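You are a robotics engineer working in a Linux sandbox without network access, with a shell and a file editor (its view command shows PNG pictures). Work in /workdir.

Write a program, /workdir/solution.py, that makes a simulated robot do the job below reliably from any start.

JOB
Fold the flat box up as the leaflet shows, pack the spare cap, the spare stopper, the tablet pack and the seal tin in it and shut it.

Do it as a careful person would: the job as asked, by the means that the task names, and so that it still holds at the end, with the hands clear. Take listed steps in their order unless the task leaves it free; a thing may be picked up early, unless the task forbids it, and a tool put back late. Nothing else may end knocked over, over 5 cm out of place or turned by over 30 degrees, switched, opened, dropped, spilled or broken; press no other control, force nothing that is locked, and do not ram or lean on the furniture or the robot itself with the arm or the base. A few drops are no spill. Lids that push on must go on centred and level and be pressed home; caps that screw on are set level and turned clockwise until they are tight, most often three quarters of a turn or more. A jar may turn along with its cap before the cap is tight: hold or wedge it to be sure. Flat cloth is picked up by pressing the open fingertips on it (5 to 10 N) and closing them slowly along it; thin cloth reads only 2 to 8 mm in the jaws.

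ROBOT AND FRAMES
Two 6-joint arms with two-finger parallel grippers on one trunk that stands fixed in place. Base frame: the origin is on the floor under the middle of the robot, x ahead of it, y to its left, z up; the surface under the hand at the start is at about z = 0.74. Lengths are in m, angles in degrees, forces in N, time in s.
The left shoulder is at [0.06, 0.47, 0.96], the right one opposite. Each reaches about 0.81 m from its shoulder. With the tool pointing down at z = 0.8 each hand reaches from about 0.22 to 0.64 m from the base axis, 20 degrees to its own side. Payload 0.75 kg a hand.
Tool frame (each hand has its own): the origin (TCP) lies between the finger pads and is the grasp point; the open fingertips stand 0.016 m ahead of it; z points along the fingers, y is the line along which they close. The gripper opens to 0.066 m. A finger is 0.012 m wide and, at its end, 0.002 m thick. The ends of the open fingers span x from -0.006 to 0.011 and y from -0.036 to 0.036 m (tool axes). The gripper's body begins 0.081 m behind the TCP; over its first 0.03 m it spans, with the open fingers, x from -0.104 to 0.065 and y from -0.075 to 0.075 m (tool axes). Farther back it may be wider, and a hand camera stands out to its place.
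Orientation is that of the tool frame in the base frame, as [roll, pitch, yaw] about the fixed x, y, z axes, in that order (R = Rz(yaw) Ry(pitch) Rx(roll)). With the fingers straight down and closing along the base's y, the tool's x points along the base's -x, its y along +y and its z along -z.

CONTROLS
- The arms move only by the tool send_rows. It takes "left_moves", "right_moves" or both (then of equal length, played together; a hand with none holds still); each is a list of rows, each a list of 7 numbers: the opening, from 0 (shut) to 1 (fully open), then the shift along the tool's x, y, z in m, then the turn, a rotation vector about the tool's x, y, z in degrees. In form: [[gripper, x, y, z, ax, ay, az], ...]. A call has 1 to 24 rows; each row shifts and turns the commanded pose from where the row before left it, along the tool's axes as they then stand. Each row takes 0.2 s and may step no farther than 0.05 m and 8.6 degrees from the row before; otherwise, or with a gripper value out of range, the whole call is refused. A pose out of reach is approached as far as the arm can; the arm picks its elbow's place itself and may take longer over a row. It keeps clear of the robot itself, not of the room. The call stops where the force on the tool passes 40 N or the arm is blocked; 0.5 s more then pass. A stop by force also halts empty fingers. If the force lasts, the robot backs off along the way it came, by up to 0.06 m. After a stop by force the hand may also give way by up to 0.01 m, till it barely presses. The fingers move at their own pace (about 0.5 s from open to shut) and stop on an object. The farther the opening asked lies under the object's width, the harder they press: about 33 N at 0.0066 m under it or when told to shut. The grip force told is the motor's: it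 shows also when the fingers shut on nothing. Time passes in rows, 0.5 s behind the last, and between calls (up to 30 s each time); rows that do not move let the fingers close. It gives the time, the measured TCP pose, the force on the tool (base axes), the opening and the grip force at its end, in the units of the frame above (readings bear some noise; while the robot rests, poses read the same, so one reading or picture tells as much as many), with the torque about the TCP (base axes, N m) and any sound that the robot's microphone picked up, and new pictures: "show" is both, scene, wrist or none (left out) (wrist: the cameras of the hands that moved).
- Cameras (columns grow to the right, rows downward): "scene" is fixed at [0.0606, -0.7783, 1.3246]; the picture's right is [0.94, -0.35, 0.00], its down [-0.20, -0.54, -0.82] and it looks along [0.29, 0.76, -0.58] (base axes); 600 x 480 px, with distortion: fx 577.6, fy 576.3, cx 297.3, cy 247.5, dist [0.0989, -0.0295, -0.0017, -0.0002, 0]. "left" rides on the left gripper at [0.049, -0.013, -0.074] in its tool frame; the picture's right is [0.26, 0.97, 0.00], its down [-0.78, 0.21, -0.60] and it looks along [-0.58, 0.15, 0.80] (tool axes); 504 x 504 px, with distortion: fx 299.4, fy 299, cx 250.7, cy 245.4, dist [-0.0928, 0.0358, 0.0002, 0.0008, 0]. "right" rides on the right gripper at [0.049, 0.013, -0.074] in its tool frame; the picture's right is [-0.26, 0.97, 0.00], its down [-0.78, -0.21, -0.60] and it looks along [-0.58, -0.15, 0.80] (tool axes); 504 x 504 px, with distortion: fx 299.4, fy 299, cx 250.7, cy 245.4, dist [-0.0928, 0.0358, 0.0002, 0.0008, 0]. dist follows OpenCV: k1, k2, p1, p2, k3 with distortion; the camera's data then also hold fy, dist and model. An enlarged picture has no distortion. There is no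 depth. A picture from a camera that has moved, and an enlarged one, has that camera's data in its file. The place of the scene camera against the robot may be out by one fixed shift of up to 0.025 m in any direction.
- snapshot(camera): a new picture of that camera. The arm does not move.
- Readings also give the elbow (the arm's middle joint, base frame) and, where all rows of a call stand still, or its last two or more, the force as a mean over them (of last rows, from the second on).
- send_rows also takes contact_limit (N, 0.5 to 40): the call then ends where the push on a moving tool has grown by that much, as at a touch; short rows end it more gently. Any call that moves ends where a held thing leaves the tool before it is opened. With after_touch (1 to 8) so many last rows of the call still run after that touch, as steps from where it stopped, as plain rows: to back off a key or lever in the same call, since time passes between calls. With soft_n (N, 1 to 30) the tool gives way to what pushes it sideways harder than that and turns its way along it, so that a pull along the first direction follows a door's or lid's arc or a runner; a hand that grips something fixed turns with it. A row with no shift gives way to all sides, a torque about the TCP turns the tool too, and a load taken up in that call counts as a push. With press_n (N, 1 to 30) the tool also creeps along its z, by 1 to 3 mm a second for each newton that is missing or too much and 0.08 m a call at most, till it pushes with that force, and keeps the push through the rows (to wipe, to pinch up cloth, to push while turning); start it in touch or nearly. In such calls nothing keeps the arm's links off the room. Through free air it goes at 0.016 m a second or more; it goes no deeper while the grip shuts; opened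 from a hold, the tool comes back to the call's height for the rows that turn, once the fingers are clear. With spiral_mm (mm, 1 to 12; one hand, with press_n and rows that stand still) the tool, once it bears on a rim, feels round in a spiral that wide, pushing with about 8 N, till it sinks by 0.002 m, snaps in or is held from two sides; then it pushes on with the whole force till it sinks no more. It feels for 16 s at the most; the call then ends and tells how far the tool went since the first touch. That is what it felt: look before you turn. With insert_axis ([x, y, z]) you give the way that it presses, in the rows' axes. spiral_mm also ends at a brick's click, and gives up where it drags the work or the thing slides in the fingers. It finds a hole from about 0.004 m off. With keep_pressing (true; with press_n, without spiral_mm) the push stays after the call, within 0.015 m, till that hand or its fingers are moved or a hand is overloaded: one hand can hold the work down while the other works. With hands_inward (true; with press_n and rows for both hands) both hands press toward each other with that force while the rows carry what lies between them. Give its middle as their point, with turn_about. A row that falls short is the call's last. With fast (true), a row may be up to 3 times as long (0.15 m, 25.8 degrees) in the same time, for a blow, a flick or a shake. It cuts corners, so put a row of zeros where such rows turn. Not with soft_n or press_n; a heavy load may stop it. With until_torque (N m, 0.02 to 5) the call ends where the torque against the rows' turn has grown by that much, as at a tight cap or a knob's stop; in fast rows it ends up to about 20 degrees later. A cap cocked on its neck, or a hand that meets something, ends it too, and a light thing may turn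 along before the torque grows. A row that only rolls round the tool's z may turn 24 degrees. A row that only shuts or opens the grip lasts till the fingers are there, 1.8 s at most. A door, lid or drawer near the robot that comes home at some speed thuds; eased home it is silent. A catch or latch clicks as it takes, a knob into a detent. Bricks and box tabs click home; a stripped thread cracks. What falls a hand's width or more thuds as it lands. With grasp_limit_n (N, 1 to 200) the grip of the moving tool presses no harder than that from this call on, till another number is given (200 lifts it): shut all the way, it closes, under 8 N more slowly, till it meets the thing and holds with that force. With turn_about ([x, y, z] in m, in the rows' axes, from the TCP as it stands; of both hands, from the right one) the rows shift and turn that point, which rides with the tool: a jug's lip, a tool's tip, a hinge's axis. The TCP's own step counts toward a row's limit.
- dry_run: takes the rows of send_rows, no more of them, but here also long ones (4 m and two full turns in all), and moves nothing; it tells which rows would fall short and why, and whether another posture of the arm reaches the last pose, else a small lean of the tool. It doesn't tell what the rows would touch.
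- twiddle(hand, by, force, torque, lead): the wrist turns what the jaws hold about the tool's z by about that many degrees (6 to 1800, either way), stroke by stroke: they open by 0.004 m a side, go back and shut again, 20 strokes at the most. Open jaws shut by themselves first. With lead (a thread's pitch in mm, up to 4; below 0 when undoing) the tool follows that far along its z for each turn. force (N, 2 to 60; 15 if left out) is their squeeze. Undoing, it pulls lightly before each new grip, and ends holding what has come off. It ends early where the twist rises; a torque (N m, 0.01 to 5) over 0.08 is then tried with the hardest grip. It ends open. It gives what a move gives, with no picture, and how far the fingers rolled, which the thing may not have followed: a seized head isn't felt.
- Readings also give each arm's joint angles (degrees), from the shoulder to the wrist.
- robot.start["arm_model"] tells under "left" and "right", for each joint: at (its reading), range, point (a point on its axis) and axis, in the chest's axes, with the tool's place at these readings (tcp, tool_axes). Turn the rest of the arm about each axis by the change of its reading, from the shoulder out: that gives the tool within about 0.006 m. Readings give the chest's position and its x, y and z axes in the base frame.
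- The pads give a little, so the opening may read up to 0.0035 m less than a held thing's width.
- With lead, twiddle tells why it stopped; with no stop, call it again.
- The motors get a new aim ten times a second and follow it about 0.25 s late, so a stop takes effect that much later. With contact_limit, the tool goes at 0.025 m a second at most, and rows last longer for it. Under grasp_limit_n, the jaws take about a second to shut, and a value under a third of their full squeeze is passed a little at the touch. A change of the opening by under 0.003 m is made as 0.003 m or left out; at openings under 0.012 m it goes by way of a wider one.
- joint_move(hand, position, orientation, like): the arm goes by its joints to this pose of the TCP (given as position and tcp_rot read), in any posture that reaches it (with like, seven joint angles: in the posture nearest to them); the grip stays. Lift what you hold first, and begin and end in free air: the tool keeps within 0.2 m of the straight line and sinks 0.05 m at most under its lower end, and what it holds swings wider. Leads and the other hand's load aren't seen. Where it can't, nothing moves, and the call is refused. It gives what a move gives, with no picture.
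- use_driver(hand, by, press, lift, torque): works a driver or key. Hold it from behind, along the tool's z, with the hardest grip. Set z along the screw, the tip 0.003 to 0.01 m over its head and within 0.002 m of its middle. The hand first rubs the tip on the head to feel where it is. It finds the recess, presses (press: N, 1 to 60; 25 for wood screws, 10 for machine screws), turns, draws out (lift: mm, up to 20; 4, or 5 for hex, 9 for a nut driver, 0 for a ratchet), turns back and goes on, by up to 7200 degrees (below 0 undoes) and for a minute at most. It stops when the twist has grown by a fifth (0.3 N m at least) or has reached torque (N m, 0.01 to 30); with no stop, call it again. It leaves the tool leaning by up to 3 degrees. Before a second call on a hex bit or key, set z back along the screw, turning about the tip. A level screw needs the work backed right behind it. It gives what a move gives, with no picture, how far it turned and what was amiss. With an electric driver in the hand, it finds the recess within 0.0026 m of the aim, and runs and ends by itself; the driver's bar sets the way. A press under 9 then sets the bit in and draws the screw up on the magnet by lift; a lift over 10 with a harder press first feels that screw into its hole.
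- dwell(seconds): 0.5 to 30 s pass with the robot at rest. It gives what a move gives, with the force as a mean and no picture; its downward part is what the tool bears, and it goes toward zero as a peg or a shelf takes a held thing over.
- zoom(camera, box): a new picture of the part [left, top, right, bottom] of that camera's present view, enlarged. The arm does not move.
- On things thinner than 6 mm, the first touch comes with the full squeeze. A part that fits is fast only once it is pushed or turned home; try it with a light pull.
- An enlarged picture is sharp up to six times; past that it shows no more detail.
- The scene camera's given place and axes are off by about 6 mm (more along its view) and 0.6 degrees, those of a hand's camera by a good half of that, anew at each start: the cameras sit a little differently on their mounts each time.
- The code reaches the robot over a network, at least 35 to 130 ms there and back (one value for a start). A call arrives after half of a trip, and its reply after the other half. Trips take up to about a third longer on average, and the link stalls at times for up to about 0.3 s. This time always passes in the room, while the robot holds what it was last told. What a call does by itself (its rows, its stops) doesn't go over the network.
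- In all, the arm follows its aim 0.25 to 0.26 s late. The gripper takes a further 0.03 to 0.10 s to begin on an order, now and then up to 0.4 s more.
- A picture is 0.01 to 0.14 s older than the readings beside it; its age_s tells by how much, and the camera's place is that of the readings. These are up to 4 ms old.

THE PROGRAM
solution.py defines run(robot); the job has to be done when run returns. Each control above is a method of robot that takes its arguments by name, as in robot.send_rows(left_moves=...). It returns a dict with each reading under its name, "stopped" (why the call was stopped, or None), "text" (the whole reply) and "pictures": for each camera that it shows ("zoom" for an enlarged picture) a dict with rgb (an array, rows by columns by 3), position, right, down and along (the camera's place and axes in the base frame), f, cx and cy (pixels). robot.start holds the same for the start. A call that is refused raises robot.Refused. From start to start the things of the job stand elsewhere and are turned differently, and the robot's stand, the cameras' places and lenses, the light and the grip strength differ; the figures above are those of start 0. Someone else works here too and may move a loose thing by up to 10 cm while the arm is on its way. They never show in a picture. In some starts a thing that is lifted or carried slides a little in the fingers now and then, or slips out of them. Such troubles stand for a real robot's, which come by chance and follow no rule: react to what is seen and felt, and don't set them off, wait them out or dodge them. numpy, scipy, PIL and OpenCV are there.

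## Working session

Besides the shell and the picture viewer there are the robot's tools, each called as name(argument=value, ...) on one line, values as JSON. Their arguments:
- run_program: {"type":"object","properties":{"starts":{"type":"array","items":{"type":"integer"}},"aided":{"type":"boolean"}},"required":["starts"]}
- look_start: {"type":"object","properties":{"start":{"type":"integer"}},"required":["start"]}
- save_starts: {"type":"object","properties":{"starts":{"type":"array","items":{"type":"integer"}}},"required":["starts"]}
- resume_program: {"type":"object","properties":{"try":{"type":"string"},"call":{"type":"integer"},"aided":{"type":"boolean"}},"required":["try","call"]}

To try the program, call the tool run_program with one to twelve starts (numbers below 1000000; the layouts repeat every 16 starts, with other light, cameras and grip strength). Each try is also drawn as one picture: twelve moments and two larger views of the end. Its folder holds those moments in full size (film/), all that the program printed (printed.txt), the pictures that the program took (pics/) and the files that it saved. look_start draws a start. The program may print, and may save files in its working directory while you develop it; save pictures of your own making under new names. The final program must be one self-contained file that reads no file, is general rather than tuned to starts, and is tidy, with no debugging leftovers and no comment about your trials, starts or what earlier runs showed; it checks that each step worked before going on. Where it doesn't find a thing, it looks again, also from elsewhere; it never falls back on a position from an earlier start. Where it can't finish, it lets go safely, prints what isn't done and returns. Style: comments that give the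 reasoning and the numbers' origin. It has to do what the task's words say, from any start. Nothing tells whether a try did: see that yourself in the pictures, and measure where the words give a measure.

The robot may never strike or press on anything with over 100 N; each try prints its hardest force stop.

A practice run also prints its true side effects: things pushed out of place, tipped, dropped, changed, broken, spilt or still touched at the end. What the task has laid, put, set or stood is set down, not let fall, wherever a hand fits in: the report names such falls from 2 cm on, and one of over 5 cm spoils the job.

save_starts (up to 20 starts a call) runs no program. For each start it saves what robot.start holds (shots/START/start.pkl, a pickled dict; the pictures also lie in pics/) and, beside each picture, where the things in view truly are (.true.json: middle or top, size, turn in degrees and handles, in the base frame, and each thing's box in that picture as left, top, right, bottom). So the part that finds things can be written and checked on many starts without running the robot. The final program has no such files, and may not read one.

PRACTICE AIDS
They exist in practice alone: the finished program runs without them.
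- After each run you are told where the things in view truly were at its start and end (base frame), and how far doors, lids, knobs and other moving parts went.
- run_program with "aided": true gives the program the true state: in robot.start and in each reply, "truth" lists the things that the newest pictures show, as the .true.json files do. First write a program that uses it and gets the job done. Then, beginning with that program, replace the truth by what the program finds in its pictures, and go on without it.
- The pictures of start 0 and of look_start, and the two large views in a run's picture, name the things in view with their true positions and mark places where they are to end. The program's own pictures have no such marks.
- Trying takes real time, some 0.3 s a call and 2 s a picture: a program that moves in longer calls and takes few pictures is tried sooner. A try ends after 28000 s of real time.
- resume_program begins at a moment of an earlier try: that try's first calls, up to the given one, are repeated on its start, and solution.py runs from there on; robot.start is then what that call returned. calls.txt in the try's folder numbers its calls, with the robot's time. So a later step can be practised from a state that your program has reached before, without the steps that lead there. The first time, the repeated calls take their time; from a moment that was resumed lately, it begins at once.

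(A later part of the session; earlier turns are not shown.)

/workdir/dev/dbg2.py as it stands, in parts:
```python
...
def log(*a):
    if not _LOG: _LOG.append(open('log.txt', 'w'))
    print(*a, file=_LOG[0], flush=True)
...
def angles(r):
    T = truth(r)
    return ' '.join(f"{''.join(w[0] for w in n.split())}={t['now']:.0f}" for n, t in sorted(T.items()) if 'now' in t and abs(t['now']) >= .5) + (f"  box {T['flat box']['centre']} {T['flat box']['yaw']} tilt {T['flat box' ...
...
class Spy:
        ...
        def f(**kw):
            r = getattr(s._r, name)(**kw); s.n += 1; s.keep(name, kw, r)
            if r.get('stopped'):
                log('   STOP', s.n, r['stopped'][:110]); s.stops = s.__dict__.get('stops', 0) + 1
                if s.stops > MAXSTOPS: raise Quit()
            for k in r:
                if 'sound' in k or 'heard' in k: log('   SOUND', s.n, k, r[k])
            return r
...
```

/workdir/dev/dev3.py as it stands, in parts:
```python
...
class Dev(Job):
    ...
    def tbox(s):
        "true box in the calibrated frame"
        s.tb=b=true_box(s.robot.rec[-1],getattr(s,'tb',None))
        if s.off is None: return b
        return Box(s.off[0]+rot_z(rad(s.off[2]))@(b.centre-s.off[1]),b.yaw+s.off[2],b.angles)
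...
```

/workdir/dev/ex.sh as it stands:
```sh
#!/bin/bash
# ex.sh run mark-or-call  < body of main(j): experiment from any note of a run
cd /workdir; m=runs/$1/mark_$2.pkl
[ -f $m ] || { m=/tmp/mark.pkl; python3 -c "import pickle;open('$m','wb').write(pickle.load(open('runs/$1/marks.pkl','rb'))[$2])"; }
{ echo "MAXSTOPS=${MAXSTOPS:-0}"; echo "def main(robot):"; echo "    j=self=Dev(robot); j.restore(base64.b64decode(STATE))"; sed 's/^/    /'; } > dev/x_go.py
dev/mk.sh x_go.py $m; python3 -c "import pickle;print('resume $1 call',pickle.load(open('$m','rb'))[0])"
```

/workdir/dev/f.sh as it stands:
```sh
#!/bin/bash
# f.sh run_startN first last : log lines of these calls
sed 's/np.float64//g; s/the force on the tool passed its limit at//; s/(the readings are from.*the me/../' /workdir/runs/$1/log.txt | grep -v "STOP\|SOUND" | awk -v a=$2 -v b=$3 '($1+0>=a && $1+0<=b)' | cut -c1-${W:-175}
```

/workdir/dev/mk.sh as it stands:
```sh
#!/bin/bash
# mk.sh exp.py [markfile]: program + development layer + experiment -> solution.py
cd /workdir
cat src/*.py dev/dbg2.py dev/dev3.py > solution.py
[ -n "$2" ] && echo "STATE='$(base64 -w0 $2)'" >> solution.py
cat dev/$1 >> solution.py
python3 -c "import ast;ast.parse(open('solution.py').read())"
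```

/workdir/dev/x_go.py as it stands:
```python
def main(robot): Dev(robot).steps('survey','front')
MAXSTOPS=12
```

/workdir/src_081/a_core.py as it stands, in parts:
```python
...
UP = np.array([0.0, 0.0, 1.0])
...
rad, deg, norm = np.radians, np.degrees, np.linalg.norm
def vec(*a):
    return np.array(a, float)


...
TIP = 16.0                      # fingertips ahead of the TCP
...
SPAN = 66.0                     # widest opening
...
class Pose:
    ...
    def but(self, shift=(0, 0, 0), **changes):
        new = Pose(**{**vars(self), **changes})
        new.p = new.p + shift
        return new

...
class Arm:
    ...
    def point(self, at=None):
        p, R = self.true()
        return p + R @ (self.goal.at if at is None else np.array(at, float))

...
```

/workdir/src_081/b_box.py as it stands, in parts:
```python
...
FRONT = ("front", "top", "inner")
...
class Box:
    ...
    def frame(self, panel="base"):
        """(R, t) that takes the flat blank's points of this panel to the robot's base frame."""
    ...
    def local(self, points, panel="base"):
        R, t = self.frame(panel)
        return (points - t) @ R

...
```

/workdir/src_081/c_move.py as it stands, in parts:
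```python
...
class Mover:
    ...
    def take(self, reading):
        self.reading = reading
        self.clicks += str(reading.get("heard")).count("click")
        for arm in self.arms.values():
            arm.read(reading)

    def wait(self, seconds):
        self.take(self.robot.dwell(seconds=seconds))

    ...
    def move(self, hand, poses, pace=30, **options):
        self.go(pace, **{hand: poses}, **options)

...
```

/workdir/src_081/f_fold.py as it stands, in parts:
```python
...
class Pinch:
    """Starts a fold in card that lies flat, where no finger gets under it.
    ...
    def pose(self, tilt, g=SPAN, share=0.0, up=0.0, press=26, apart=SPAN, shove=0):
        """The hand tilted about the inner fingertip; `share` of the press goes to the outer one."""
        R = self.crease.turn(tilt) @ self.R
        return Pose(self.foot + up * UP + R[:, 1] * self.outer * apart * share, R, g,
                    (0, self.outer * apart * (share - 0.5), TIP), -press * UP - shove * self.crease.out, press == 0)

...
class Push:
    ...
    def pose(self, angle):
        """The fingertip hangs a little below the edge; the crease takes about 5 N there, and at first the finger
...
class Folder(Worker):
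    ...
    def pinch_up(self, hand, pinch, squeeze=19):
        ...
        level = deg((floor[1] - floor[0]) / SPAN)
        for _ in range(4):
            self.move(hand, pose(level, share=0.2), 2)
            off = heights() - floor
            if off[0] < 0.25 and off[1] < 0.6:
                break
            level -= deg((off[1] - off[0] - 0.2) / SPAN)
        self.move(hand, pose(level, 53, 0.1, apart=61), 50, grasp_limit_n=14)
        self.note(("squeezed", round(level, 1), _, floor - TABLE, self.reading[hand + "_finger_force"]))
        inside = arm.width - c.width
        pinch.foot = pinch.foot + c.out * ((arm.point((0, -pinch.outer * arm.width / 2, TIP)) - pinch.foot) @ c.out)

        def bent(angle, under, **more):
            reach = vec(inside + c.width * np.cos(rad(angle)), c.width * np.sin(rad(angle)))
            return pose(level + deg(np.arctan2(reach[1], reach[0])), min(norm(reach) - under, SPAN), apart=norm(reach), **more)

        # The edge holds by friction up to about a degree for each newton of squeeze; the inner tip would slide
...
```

```bash
cd /workdir; W=200 dev/f.sh 084_start128 262 295; grep -h "squeezed\|'peak'" runs/07[4-9]_*/log.txt | sed 's/np.float64//g' | grep -A1 "squeezed.*l -\?[0-9],11[0-9]," | grep -v '^--' | cut -c1-150 | paste - - | sed 's/array//; s/squeezed//; s/  */ /g' | cut -c1-215; sed -n 1,200p dev/dev3.py | grep -n "def \|class "
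```

```text
265 LOOK [398.9  26.2] -11.2 frontEF=90(85) backEF=87
271 ('squeezed', (-2.6), 0, array([ 2.4, -0.6]), 13.5) | backEF=88 | d 0,1 0 | l -1,111,2 e -1,1,-1 F -3,2,24 w60
274 ('peak', 0.0) | inner=4 | d 0,0 0 | l -0,100,-0 e -0,-5,-3 F -6,11,25 w41
280 LOOK [400.4  23.9] -11.2 front=1 top=2 inner=1(4)
285 clamped | sideN=92 | d -3,-3 0 | r -95,-14,6 e -8,-2,1 F -4,-7,22 w2
288 under |  | d -3,-2 0 | l 40,161,3 e 2,3,-0 F -6,2,4 w36 r -94,-14,6 e -7,-2,1 F -2,-4,24 w2
291 rolled | front=90 top=68 inner=27 frontEN=90 sideF=86 frontEF=110 | d -3,-3 0 | l 38,35,47 e -0,-0,1 F -4,3,11 w36 r -94,-14,5 e -7,-2,1 F -1,-2,26 w2
295 LOOK [397.   20.7] -11.1 front=48 top=39(36) inner=9(12) sideN=73(92)
304 ('', (-2.7), 0, ([ 2. , -1.1]), 12.4) | backEF=85 | d -1,1 1 | l -3,111,2 e -3,1,-1 F 1,-1,25 w59	307 ('peak', 12.4) | top=10 inner=26 | d -1,-4 -0 | l -0,106,1 e -0,0,-2 F -10,19,29 w49
290 ('', (-2.5), 0, ([ 2.8, -0.1]), 13.6) | backEF=86 | d -0,1 -0 | l -1,112,3 e -1,2,-0 F -4,4,24 w58	293 ('peak', 12.5) | top=11 inner=23 | d 1,-4 -0 | l 2,109,1 e 2,1,-2 F -7,16,29 w46
303 ('', (-2.5), 0, ([ 1.8, -1. ]), 14.5) | backEF=87 | d 0,1 0 | l -2,111,2 e -2,1,-1 F -5,3,24 w59	306 ('peak', 12.7) | top=11 inner=24 | d 2,-6 0 | l 1,104,1 e 1,-1,-2 F -9,18,29 w49
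319 ('', (-2.5), 0, ([ 2.1, -0.9]), 13.9) | top=0 inner=8 | d 0,1 0 | l -3,111,2 e -3,1,-1 F -3,2,22 w58	322 ('peak', 11.3) | top=9 inner=35 | d 1,-3 1 | l -1,107,1 e -1,0,-2 F -8,17,27 w47
284 ('', (-2.4), 0, ([3.2, 0.4]), 12.6) | backEF=86 | d -0,2 -1 | l -1,112,3 e -1,2,0 F -4,4,22 w60	287 ('peak', 11.1) | top=10 inner=24 | d 1,-6 -1 | l 2,105,2 e 2,-2,-1 F -4,12,28 w48
300 ('', (-2.4), 0, ([3. , 0.3]), 12.1) | top=0 inner=8 | d -0,2 -1 | l -2,111,3 e -2,1,-0 F -4,4,24 w60	303 ('peak', 11.1) | top=8 inner=36 | d 2,-5 0 | l 2,105,2 e 2,-1,-1 F -3,11,30 w47
297 ('', (-2.7), 0, ([4. , 0.9]), 12.5) | backEF=85 | d -0,1 0 | l -1,112,4 e -1,2,1 F -6,5,26 w58	300 ('peak', 13.5) | top=12 inner=28 | d 1,-1 1 | l 0,105,4 e 0,-3,1 F -8,18,32 w54
407 ('', (-2.3), 0, ([ 2.6, -0. ]), 13.4) | backEF=87 | d -0,0 0 | l -2,111,2 e -2,1,-0 F 1,-0,24 w59	410 ('peak', 12.8) | top=12 inner=28 | d 1,-2 0 | l -1,104,3 e -1,-3,-0 F -10,17,29 w55
329 ('', (-2.7), 0, ([ 1.9, -1.2]), 13.9) | backEF=86 | d -0,1 0 | l -2,112,2 e -2,2,-1 F -6,3,24 w59	332 ('peak', 13.5) | top=13 inner=28 | d -0,-0 0 | l -1,105,2 e -1,-1,-1 F -10,17,30 w55
348 ('', (-2.6), 0, ([ 2.9, -0.1]), 12.3) | backEF=86 | d 0,1 -0 | l -2,112,3 e -2,2,-0 F -6,7,25 w59	351 ('peak', 9.1) | top=10 inner=23 | d 2,-10 -0 | l 1,102,1 e 1,-5,-2 F -2,9,26 w46
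275 ('', (-2.5), 0, ([3.2, 0.3]), 12.3) | backEF=84 | d -0,1 0 | l -2,111,3 e -2,1,-0 F -6,4,24 w60	278 ('peak', 12.6) | top=12 inner=28 | d 2,-2 0 | l -0,104,3 e -0,-2,0 F -6,13,30 w55
407 ('', (-2.4), 0, ([ 2.2, -0.6]), 14.1) | backEF=87 | d -2,0 0 | l -3,112,2 e -3,2,-1 F -5,4,24 w58	410 ('peak', 10.5) | top=10 inner=23 | d -0,-5 0 | l -0,108,1 e -0,1,-2 F -7,15,28 w45
344 ('', (-2.2), 0, ([2.9, 0.4]), 12.7) | backEF=86 | d -1,1 0 | l -1,111,3 e -1,1,-0 F -5,5,24 w59	347 ('peak', 11.4) | top=10 inner=26 | d 1,-6 0 | l 1,105,2 e 1,-1,-1 F -2,11,30 w48
318 ('', (-2.1), 0, ([ 2.1, -0.3]), 8.2) | backEF=87 | d -1,0 0 | l -1,112,2 e -1,2,-1 F -4,3,22 w57	321 ('peak', 12.0) | top=9 inner=26 | d -0,-5 0 | l 1,108,1 e 1,1,-2 F -5,13,28 w46
276 ('', (-2.7), 0, ([ 2.3, -0.9]), 13.8) | backEF=87 | d -0,1 1 | l -2,112,2 e -2,2,-1 F -6,2,22 w58	279 ('peak', 10.8) | top=13 inner=23 | d 0,-1 1 | l 1,109,1 e 1,3,-2 F -3,10,26 w48
257 ('', (-2.5), 0, ([2.9, 0. ]), 13.6) | backEF=87 | d -1,-0 -1 | l -2,112,3 e -2,2,-0 F -0,0,26 w57	260 ('peak', 0.0) | inner=4 | d -0,-4 -1 | l 0,106,1 e 0,-2,-2 F -5,13,25 w42
311 ('', (-2.8), 0, ([ 2.7, -0.4]), 12.1) | backEF=86 | d -0,1 1 | l 1,113,2 e 1,3,-0 F -3,3,24 w58	314 ('peak', 14.5) | top=13 inner=26 | d 1,-2 1 | l 2,106,3 e 2,-2,0 F -9,17,30 w54
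299 ('', (-2.5), 0, ([ 1.9, -0.9]), 11.7) | backEF=86 | d -1,-0 0 | l -2,111,2 e -2,1,-1 F -4,3,22 w60	302 ('peak', 11.0) | top=10 inner=25 | d -0,-5 0 | l 1,105,0 e 1,-0,-3 F -5,13,27 w48
287 ('', (-2.2), 0, ([ 1.7, -0.9]), 14.7) | backEF=87 | d -1,1 1 | l -1,112,2 e -1,2,-1 F -3,2,24 w58	290 ('peak', 0.2) | inner=6 | d -1,-2 1 | l -1,103,-1 e -1,-5,-4 F 4,1,24 w39
337 ('', (-2.4), 0, ([3.1, 0.3]), 12.9) | backEF=85 | d 0,1 0 | l -1,111,3 e -1,1,-0 F -1,1,25 w59	340 ('peak', 0.2) | inner=6 | d 1,-5 0 | l 1,103,0 e 1,-3,-3 F -4,10,26 w42
3:def short(k): return k if isinstance(k,str) else k[0].replace(' ear','E')+'NxF'[k[1]+1]
4:class Dev(Job):
6:    def __init__(s,robot):
9:    def tbox(s):
14:    def take(s,r):
17:    def note(s,t):
30:    def looked(s,box,doubts,guesses,reach):
38:    def mark(s,name,quiet=False):
44:    def restore(s,blob):
50:    def steps(s,first='survey',last=None):
55:    def fine(s,t,keys=FRONT):
57:    def stepwise(s,keys=FRONT,when=lambda poses,pace:True):
60:        def split(hand,poses,pace=30,**o):
```

```bash
cd /workdir; sed -n 1,70p dev/dev3.py | cut -c1-210
```

```text
import sys,base64,time
FAKE=False; AID=False
def short(k): return k if isinstance(k,str) else k[0].replace(' ear','E')+'NxF'[k[1]+1]
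class Dev(Job):
    off=None; shown={}; looks=[]; marks={}
    def __init__(s,robot):
        if STATE: robot.start={**robot.start,'pictures':{h:dict(position=[0,0,0],right=[1,0,0],down=[0,1,0],along=[0,0,1]) for h in HANDS}}
        super().__init__(robot)
    def tbox(s):
        "true box in the calibrated frame"
        s.tb=b=true_box(s.robot.rec[-1],getattr(s,'tb',None))
        if s.off is None: return b
        return Box(s.off[0]+rot_z(rad(s.off[2]))@(b.centre-s.off[1]),b.yaw+s.off[2],b.angles)
    def take(s,r):
        super().take(r)
        if 'truth' in r: s.tbox()
    def note(s,t):
        if isinstance(t,Calibration):
            if 'truth' in s.robot.start: T=true_box(s.robot.start); s.off=(s.box.centre,T.centre,s.box.yaw-T.yaw)
            E=t.misfit(t.state,t.sightings)
            return log(s.robot.n,'cal',len(E),'chi',max(norm(x[4]@e) for x,e in zip(t.sightings,E)).round(1),'blank',s.box.centre[:2],round(s.box.yaw,1),'front',s.table.front,'back',s.far_limit([-300,-150,0,150
        if t[0]=='LOOK': return 0 if FAKE else s.looked(*t[1:])
        if FAKE: return log('   ',t) if t[0] in('arrange','trouble') else 0
        if 'truth' not in s.robot.start: return log(s.robot.n,t)
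        if s.table: s.mark(s.robot.n,True)
        b=s.tbox(); a=b.angles; new={k:v for k,v in a.items() if abs(v-s.shown.get(k,0))>=1.5}; s.shown={**s.shown,**new}
        f=lambda v:','.join(f'{x:.0f}' for x in v); W=s.box.frame()[0].T; d=s.box.local(b.centre)
        log(s.robot.n,t,'|',' '.join(f"{short(k)}={v:.0f}" for k,v in new.items()),f'| d {f(d[:2])} {b.yaw-s.box.yaw:.0f}',*(['tilt',t] if (t:=truth(s.robot.rec[-1]).get('flat box',{}).get('tilt')) else []),'|'
            ' '.join(f"{h[0]} {f(s.box.local(k.point()))} e {f(W@(k.point()-k.goal.p))} F {f(W@k.force)} w{k.width:.0f}" for h,k in s.arms.items() if k.point()[2]<TABLE+150))
    def looked(s,box,doubts,guesses,reach):
        T=s.tbox() if 'truth' in s.robot.start else None
        pk=lambda b:b and (b.centre,b.yaw,b.angles)
        s.looks.append(dict(n=s.robot.n,call=len(s.robot.rec)-1,guess=pk(guesses[0]),guesses=[pk(g) for g in guesses],reach=reach,true=pk(T),box=pk(box),doubts=list(doubts),errors={h:a.errors for h,a in s.arms.
        if box is None: return log(s.robot.n,'LOOK failed')
        old,s.box=s.box,box; s.mark(s.robot.n,True); s.box=old
        log(s.robot.n,'LOOK',box.centre[:2],round(box.yaw,1),' '.join(f'{short(k)}={box.angles[k]:.0f}'+(f'({T.angles[k]:.0f})' if T and abs(T.angles[k]-box.angles[k])>2 else '') for k in HINGES if k in doubts 
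            *(['POSE OFF',(box.centre-T.centre)[:2],round(box.yaw-T.yaw,1)] if T and (norm(box.centre-T.centre)>3 or abs(box.yaw-T.yaw)>1.5) else []))
    def mark(s,name,quiet=False):
        if FAKE: return
        st=dict(arms={h:{**vars(a),'goal':vars(a.goal)} for h,a in s.arms.items()},box=(s.box.centre,s.box.yaw,s.box.angles),off=s.off,
                table={**vars(s.table),'free':np.packbits(s.table.free)},items=[(i.place,i.yaw) for i in s.items],tb=(s.tb.centre,s.tb.yaw,s.tb.angles) if hasattr(s,'tb') else None)
        if quiet: s.marks[name]=pickle.dumps((s.robot.n,st)); return
        pickle.dump((s.robot.n,st),open(f'mark_{name}.pkl','wb')); log('MARK',name,s.robot.n)
    def restore(s,blob):
        s.robot.n,st=pickle.loads(blob)
        for h,a in st['arms'].items(): vars(s.arms[h]).update(a); s.arms[h].goal=Pose(**a['goal'])
        s.box=Box(*st['box']); s.off=st['off']; s.table=Table.__new__(Table); vars(s.table).update(st['table']); s.table.free=np.unpackbits(s.table.free).reshape(GRID.shape[:2]); s.far_limit=s.table.far_limit
        if st['tb']: s.tb=Box(*st['tb'])
        for i,(p,y) in zip(s.items,st['items']): i.place,i.yaw=p,y
    def steps(s,first='survey',last=None):
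        if STATE: s.restore(base64.b64decode(STATE))
        L=[f.__name__ for f,_ in STEPS]
        for name in L[L.index(first):L.index(last or L[-1])+1]:
            log('==',name); getattr(s,name)(); s.mark(name)
    def fine(s,t,keys=FRONT):
        a=s.tbox().angles; s.note((t,)+tuple(round(a[k],1) for k in keys))
    def stepwise(s,keys=FRONT,when=lambda poses,pace:True):
        "from now on each pose of a move is a call of its own, and is logged"
        move=s.move
        def split(hand,poses,pace=30,**o):
            if not isinstance(poses,list) or not when(poses,pace): return move(hand,poses,pace,**o)
            for p in poses:
                move(hand,p,pace,**{**o,'rest':0}); a=s.arms[hand]; b=s.tbox(); f=lambda v:','.join(f'{x:.1f}' for x in v)
                log(s.robot.n,'   ',f([b.angles[k] for k in keys]),'tips',f(b.local(a.point((0,-a.width/2,TIP)))[1:]),'|',f(b.local(a.point((0,a.width/2,TIP)))[1:]),f'w {a.width:.1f}/{p.g:.1f} f',s.reading[hand
        s.move=split
```

```bash
cd /workdir; cat > /tmp/probe.txt <<'E'
def show(t):
    a=j.arms['left']; b=j.tbox(); f=lambda v:','.join(f'{x:.1f}' for x in v)
    tips=sorted([b.local(a.point((0,s*a.width/2,TIP))) for s in(-1,1)],key=lambda p:p[1])
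    log(t,'ang',f([b.angles[k] for k in FRONT]),'box',f(b.centre),'tips',f(tips[0]),'|',f(tips[1]),f'w {a.width:.1f} f',j.reading['left_finger_force'],'F',f(b.frame()[0].T@a.force))
j.take(robot.start); show('now')
E
cat /tmp/probe.txt - > /tmp/body.txt <<'E'
hand='left'; pinch=Pinch(j.box,hand,'inner',0); arm,c,pose,peak=j.arms[hand],pinch.crease,pinch.pose,pinch.peak; level=-2.6
log('q',deg(arm.q).round(1),'aim',deg(arm.aim).round(1))
inside = arm.width - c.width
def bent(angle, under, **more):
    reach = vec(inside + c.width * np.cos(rad(angle)), c.width * np.sin(rad(angle)))
    return pose(level + deg(np.arctan2(reach[1], reach[0])), min(norm(reach) - under, SPAN), apart=norm(reach), **more)
pinch.foot = pinch.foot + c.out * 1.3
j.move(hand,[bent(3, 10, shove=3.5)],50); show(3)
j.move(hand,[bent(7, 10, shove=7)],50); show(7)
for a0 in (8,11,14,17,20,26,32):
    j.move(hand,[bent(a, 13, shove=7, press=min(25 + a / 5, 28)) for a in (a0,a0+1.5)],50,grasp_limit_n=16); show(a0+1.5)
E
dev/ex.sh 084_start128 271 < /tmp/body.txt
```

```text
resume 084_start128 call 271
```

resume_program(try="083_start128", call=257, aided=true)

```text
start 128: the program ran to its end; ended at 629 s after 9 calls; force stops 0; side effects: sp box front is still touched; picture: runs/085_start128/film.png
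truly, at the start (base frame, m): flat box middle [0.297, 0.01, 0.741], turned 176.0 degrees; spare cap middle [0.323, 0.334, 0.752], turned 43.0 degrees; flat box inside top [0.297, 0.009, 0.743], turned 176.0 degrees; spare stopper middle [0.47, 0.203, 0.753], turned -141.0 degrees; tablet pack middle [0.313, -0.411, 0.75], turned -31.0 degrees; seal tin middle [0.435, -0.381, 0.749], turned 35.0 degrees; flat box front wall middle [0.304, 0.106, 0.741], turned to -0.0 degrees (shut 90.0, open 0.0); flat box wall top middle [0.305, 0.131, 0.741], turned to -0.0 degrees (shut 90.0, open 0.0); flat box left front ear middle [0.416, 0.1, 0.741], turned to -0.0 degrees (shut 90.0, open 0.0); flat box inner wall middle [0.307, 0.155, 0.741], turned to 0.0 degrees (shut 90.0, open 0.0); flat box left lid wing middle [0.388, -0.185, 0.741], turned to 0.0 degrees (shut 90.0, open 0.0); flat box left side middle [0.41, 0.003, 0.741], turned to 0.0 degrees (shut 90.0, open 0.0); flat box lid middle [0.285, -0.176, 0.741], turned to 0.0 degrees (shut 90.0, open 0.0); flat box lid flap middle [0.279, -0.262, 0.741], turned to 0.0 degrees (shut 90.0, open 0.0); flat box left back ear middle [0.404, -0.092, 0.741], turned to 0.0 degrees (shut 90.0, open 0.0); flat box right front ear middle [0.191, 0.115, 0.741], turned to -0.0 degrees (shut 90.0, open 0.0)
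truly, at the end (base frame, m): flat box middle [0.392, 0.039, 0.742], turned 170.0 degrees; spare cap middle [0.321, 0.434, 0.752], turned 73.0 degrees; flat box inside top [0.392, 0.037, 0.743], turned 170.0 degrees; spare stopper middle [0.471, 0.434, 0.753], turned -113.0 degrees; seal tin middle [0.434, -0.436, 0.749], turned 20.0 degrees; flat box wall top middle [0.413, 0.157, 0.741], turned to 0.5 degrees (shut 90.0, open 0.0); flat box inner wall middle [0.418, 0.181, 0.742], turned to -0.1 degrees (shut 90.0, open 0.0); flat box front wall middle [0.409, 0.133, 0.741], turned to -0.0 degrees (shut 90.0, open 0.0); flat box right front ear middle [0.334, 0.122, 0.77], turned to 86.9 degrees (shut 90.0, open 0.0); flat box left front ear middle [0.476, 0.098, 0.77], turned to 84.3 degrees (shut 90.0, open 0.0); flat box right side middle [0.296, 0.056, 0.762], turned to 72.7 degrees (shut 90.0, open 0.0); flat box left side middle [0.489, 0.021, 0.762], turned to 72.2 degrees (shut 90.0, open 0.0); flat box right back ear middle [0.306, -0.018, 0.769], turned to 89.1 degrees (shut 90.0, open 0.0); flat box left back ear middle [0.453, -0.045, 0.769], turned to 87.0 degrees (shut 90.0, open 0.0); flat box back wall middle [0.375, -0.056, 0.742], turned to -0.0 degrees (shut 90.0, open 0.0); flat box lid middle [0.36, -0.145, 0.742], turned to 0.0 degrees (shut 90.0, open 0.0)
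truly, parts that move: flat box front wall turns from 90 (shut) to 0 (open) degrees: -0 at the start, -0.1 to 0.1 on the way, -0 at the end; flat box wall top turns from 90 (shut) to 0 (open) degrees: -0 at the start, -0 to 12.6 on the way, 0.5 at the end; flat box left front ear turns from 90 (shut) to 0 (open) degrees: -0 at the start, -1.2 to 145.9 on the way, 84.3 at the end; flat box inner wall turns from 90 (shut) to 0 (open) degrees: 0 at the start, -0.1 to 13.1 on the way, -0.1 at the end; flat box left lid wing turns from 90 (shut) to 0 (open) degrees: 0 at the start, 0 to 0.1 on the way, 0.1 at the end; flat box left side turns from 90 (shut) to 0 (open) degrees: 0 at the start, 0 to 134.8 on the way, 72.2 at the end; flat box lid turns from 90 (shut) to 0 (open) degrees: 0 at the start, 0 to 0 on the way, 0 at the end; flat box lid flap turns from 90 (shut) to 0 (open) degrees: 0 at the start, 0 to 0 on the way, 0 at the end
```

```bash
cd /workdir; cat $(ls -d runs/*_start128 | tail -1)/log.txt | cut -c1-200
```

```text
now ang -0.0,0.5,0.0 box 390.4,42.5,740.0 tips -1.3,104.7,2.4 | -0.1,164.0,0.4 w 59.4 f 14.5 F 1.5,-0.1,23.9
q [-37.2  37.5  94.8  -8.4  45.9 153.9] aim [-37.5  40.3  89.1  -9.4  48.8 154.2]
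3 ang -0.0,1.5,1.2 box 390.4,42.5,740.0 tips -1.6,104.7,2.4 | -0.4,163.8,2.2 w 59.1 f 13.9 F -3.4,4.8,21.1
7 ang -0.1,3.2,3.0 box 390.4,42.5,740.0 tips -1.6,104.6,2.4 | -0.3,163.6,4.8 w 59.1 f 13.5 F -5.9,10.1,24.4
9.5 ang -0.1,4.5,4.5 box 390.4,42.5,740.0 tips -1.5,104.7,2.4 | -0.4,163.3,6.8 w 58.7 f 16.8 F -6.4,10.6,24.6
12.5 ang -0.1,5.9,5.8 box 390.4,42.5,740.0 tips -1.5,104.6,2.5 | -0.3,162.9,8.9 w 58.7 f 16.3 F -6.5,10.4,24.4
15.5 ang -0.1,7.2,7.2 box 390.4,42.5,740.0 tips -1.4,104.7,2.6 | -0.3,162.5,11.1 w 58.4 f 15.5 F -6.9,11.6,27.4
18.5 ang -0.1,8.5,8.7 box 390.4,42.5,740.0 tips -1.5,104.7,2.8 | -0.3,162.1,13.3 w 58.4 f 15.2 F -7.7,13.5,28.4
21.5 ang -0.1,9.9,10.2 box 390.4,42.5,740.0 tips -1.3,104.6,2.8 | -0.2,161.3,15.5 w 58.1 f 14.8 F -5.6,11.0,26.9
27.5 ang -0.1,12.6,13.1 box 390.4,42.5,740.0 tips -1.1,104.5,2.8 | 0.1,159.5,19.3 w 57.4 f 16.6 F -10.0,14.0,28.1
33.5 ang -0.0,0.5,-0.1 box 390.4,41.5,740.0 tips -0.0,107.8,2.9 | -0.1,147.7,17.8 w 42.6 f 0.1 F -5.3,9.5,23.6
```

```bash
cd /workdir; cat /tmp/probe.txt - > /tmp/body.txt <<'E'
hand='left'; pinch=Pinch(j.box,hand,'inner',0); arm,c,pose,peak=j.arms[hand],pinch.crease,pinch.pose,pinch.peak; level=-2.6
inside = arm.width - c.width
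def bent(angle, under, **more):
    reach = vec(inside + c.width * np.cos(rad(angle)), c.width * np.sin(rad(angle)))
    return pose(level + deg(np.arctan2(reach[1], reach[0])), min(norm(reach) - under, SPAN), apart=norm(reach), **more)
pinch.foot = pinch.foot + c.out * 1.3
j.move(hand, [bent(3, 10, shove=3.5), bent(7, 10, shove=7)], 50)
j.move(hand, [bent(a, 13, shove=7, press=min(25 + a / 5, 28)) for a in np.arange(8, peak + 1, 1.5)], 50, rest=5, grasp_limit_n=19); show('peak')
j.move(hand, [bent(0.73 * peak, 8, press=22), bent(peak / 3, 0, press=14), bent(peak / 5, -7, press=8)], 4)
clear = bent(peak / 5, -9, press=0)
j.move(hand, [clear.but(4 * UP), clear.but(70 * UP + 5 * c.out)], 15); j.wait(3); show('set')
E
dev/ex.sh 084_start128 271 < /tmp/body.txt
```

```text
resume 084_start128 call 271
```

resume_program(try="083_start128", call=257, aided=true)

```text
start 128: the program ran to its end; ended at 635 s after 6 calls; force stops 0; side effects: none; picture: runs/086_start128/film.png
truly, at the start (base frame, m): flat box middle [0.297, 0.01, 0.741], turned 176.0 degrees; spare cap middle [0.323, 0.334, 0.752], turned 43.0 degrees; flat box inside top [0.297, 0.009, 0.743], turned 176.0 degrees; spare stopper middle [0.47, 0.203, 0.753], turned -141.0 degrees; tablet pack middle [0.313, -0.411, 0.75], turned -31.0 degrees; seal tin middle [0.435, -0.381, 0.749], turned 35.0 degrees; flat box front wall middle [0.304, 0.106, 0.741], turned to -0.0 degrees (shut 90.0, open 0.0); flat box wall top middle [0.305, 0.131, 0.741], turned to -0.0 degrees (shut 90.0, open 0.0); flat box left front ear middle [0.416, 0.1, 0.741], turned to -0.0 degrees (shut 90.0, open 0.0); flat box inner wall middle [0.307, 0.155, 0.741], turned to 0.0 degrees (shut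 90.0, open 0.0); flat box left lid wing middle [0.388, -0.185, 0.741], turned to 0.0 degrees (shut 90.0, open 0.0); flat box left side middle [0.41, 0.003, 0.741], turned to 0.0 degrees (shut 90.0, open 0.0); flat box lid middle [0.285, -0.176, 0.741], turned to 0.0 degrees (shut 90.0, open 0.0); flat box lid flap middle [0.279, -0.262, 0.741], turned to 0.0 degrees (shut 90.0, open 0.0); flat box left back ear middle [0.404, -0.092, 0.741], turned to 0.0 degrees (shut 90.0, open 0.0); flat box right front ear middle [0.191, 0.115, 0.741], turned to -0.0 degrees (shut 90.0, open 0.0)
truly, at the end (base frame, m): flat box middle [0.393, 0.036, 0.742], turned 170.0 degrees; spare cap middle [0.321, 0.434, 0.752], turned 73.0 degrees; flat box inside top [0.393, 0.034, 0.743], turned 170.0 degrees; seal tin middle [0.434, -0.436, 0.749], turned 20.0 degrees; flat box inner wall middle [0.419, 0.178, 0.742], turned to -0.2 degrees (shut 90.0, open 0.0); flat box wall top middle [0.415, 0.154, 0.742], turned to 0.5 degrees (shut 90.0, open 0.0); flat box front wall middle [0.41, 0.13, 0.742], turned to -0.0 degrees (shut 90.0, open 0.0); flat box right front ear middle [0.335, 0.12, 0.77], turned to 86.9 degrees (shut 90.0, open 0.0); flat box left front ear middle [0.477, 0.095, 0.77], turned to 84.3 degrees (shut 90.0, open 0.0); flat box right side middle [0.297, 0.053, 0.762], turned to 72.7 degrees (shut 90.0, open 0.0); flat box left side middle [0.49, 0.018, 0.762], turned to 72.2 degrees (shut 90.0, open 0.0); flat box lid middle [0.36, -0.148, 0.741], turned to 0.0 degrees (shut 90.0, open 0.0); flat box right back ear middle [0.307, -0.021, 0.769], turned to 89.1 degrees (shut 90.0, open 0.0); flat box lid flap middle [0.345, -0.232, 0.742], turned to 0.0 degrees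 (shut 90.0, open 0.0); flat box left back ear middle [0.454, -0.048, 0.769], turned to 86.9 degrees (shut 90.0, open 0.0); flat box left lid wing middle [0.461, -0.169, 0.742], turned to 0.1 degrees (shut 90.0, open 0.0)
truly, parts that move: flat box front wall turns from 90 (shut) to 0 (open) degrees: -0 at the start, -0.1 to -0 on the way, -0 at the end; flat box wall top turns from 90 (shut) to 0 (open) degrees: -0 at the start, -0 to 3.3 on the way, 0.5 at the end; flat box left front ear turns from 90 (shut) to 0 (open) degrees: -0 at the start, -0 to 84.4 on the way, 84.3 at the end; flat box inner wall turns from 90 (shut) to 0 (open) degrees: 0 at the start, -0.2 to 3.1 on the way, -0.2 at the end; flat box left lid wing turns from 90 (shut) to 0 (open) degrees: 0 at the start, 0 to 0.1 on the way, 0.1 at the end; flat box left side turns from 90 (shut) to 0 (open) degrees: 0 at the start, 0 to 72.2 on the way, 72.2 at the end; flat box lid turns from 90 (shut) to 0 (open) degrees: 0 at the start, 0 to 0 on the way, 0 at the end; flat box lid flap turns from 90 (shut) to 0 (open) degrees: 0 at the start, 0 to 0 on the way, 0 at the end
```

```bash
cd /workdir; cat $(ls -d runs/*_start128 | tail -1)/log.txt | cut -c1-200
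```

```text
now ang -0.0,0.5,0.0 box 390.4,42.5,740.0 tips -1.3,104.7,2.4 | -0.1,164.0,0.4 w 59.4 f 14.5 F 1.5,-0.1,23.9
peak ang -0.0,0.5,-0.2 box 390.4,41.5,740.0 tips -0.8,107.2,2.9 | -0.6,144.3,21.7 w 41.6 f 0.0 F -5.6,11.5,24.1
set ang -0.0,0.5,-0.2 box 391.4,38.5,740.0 tips 1.2,107.3,76.6 | 1.4,173.2,80.9 w 66.0 f 0.1 F 3.2,-1.2,-5.1
```

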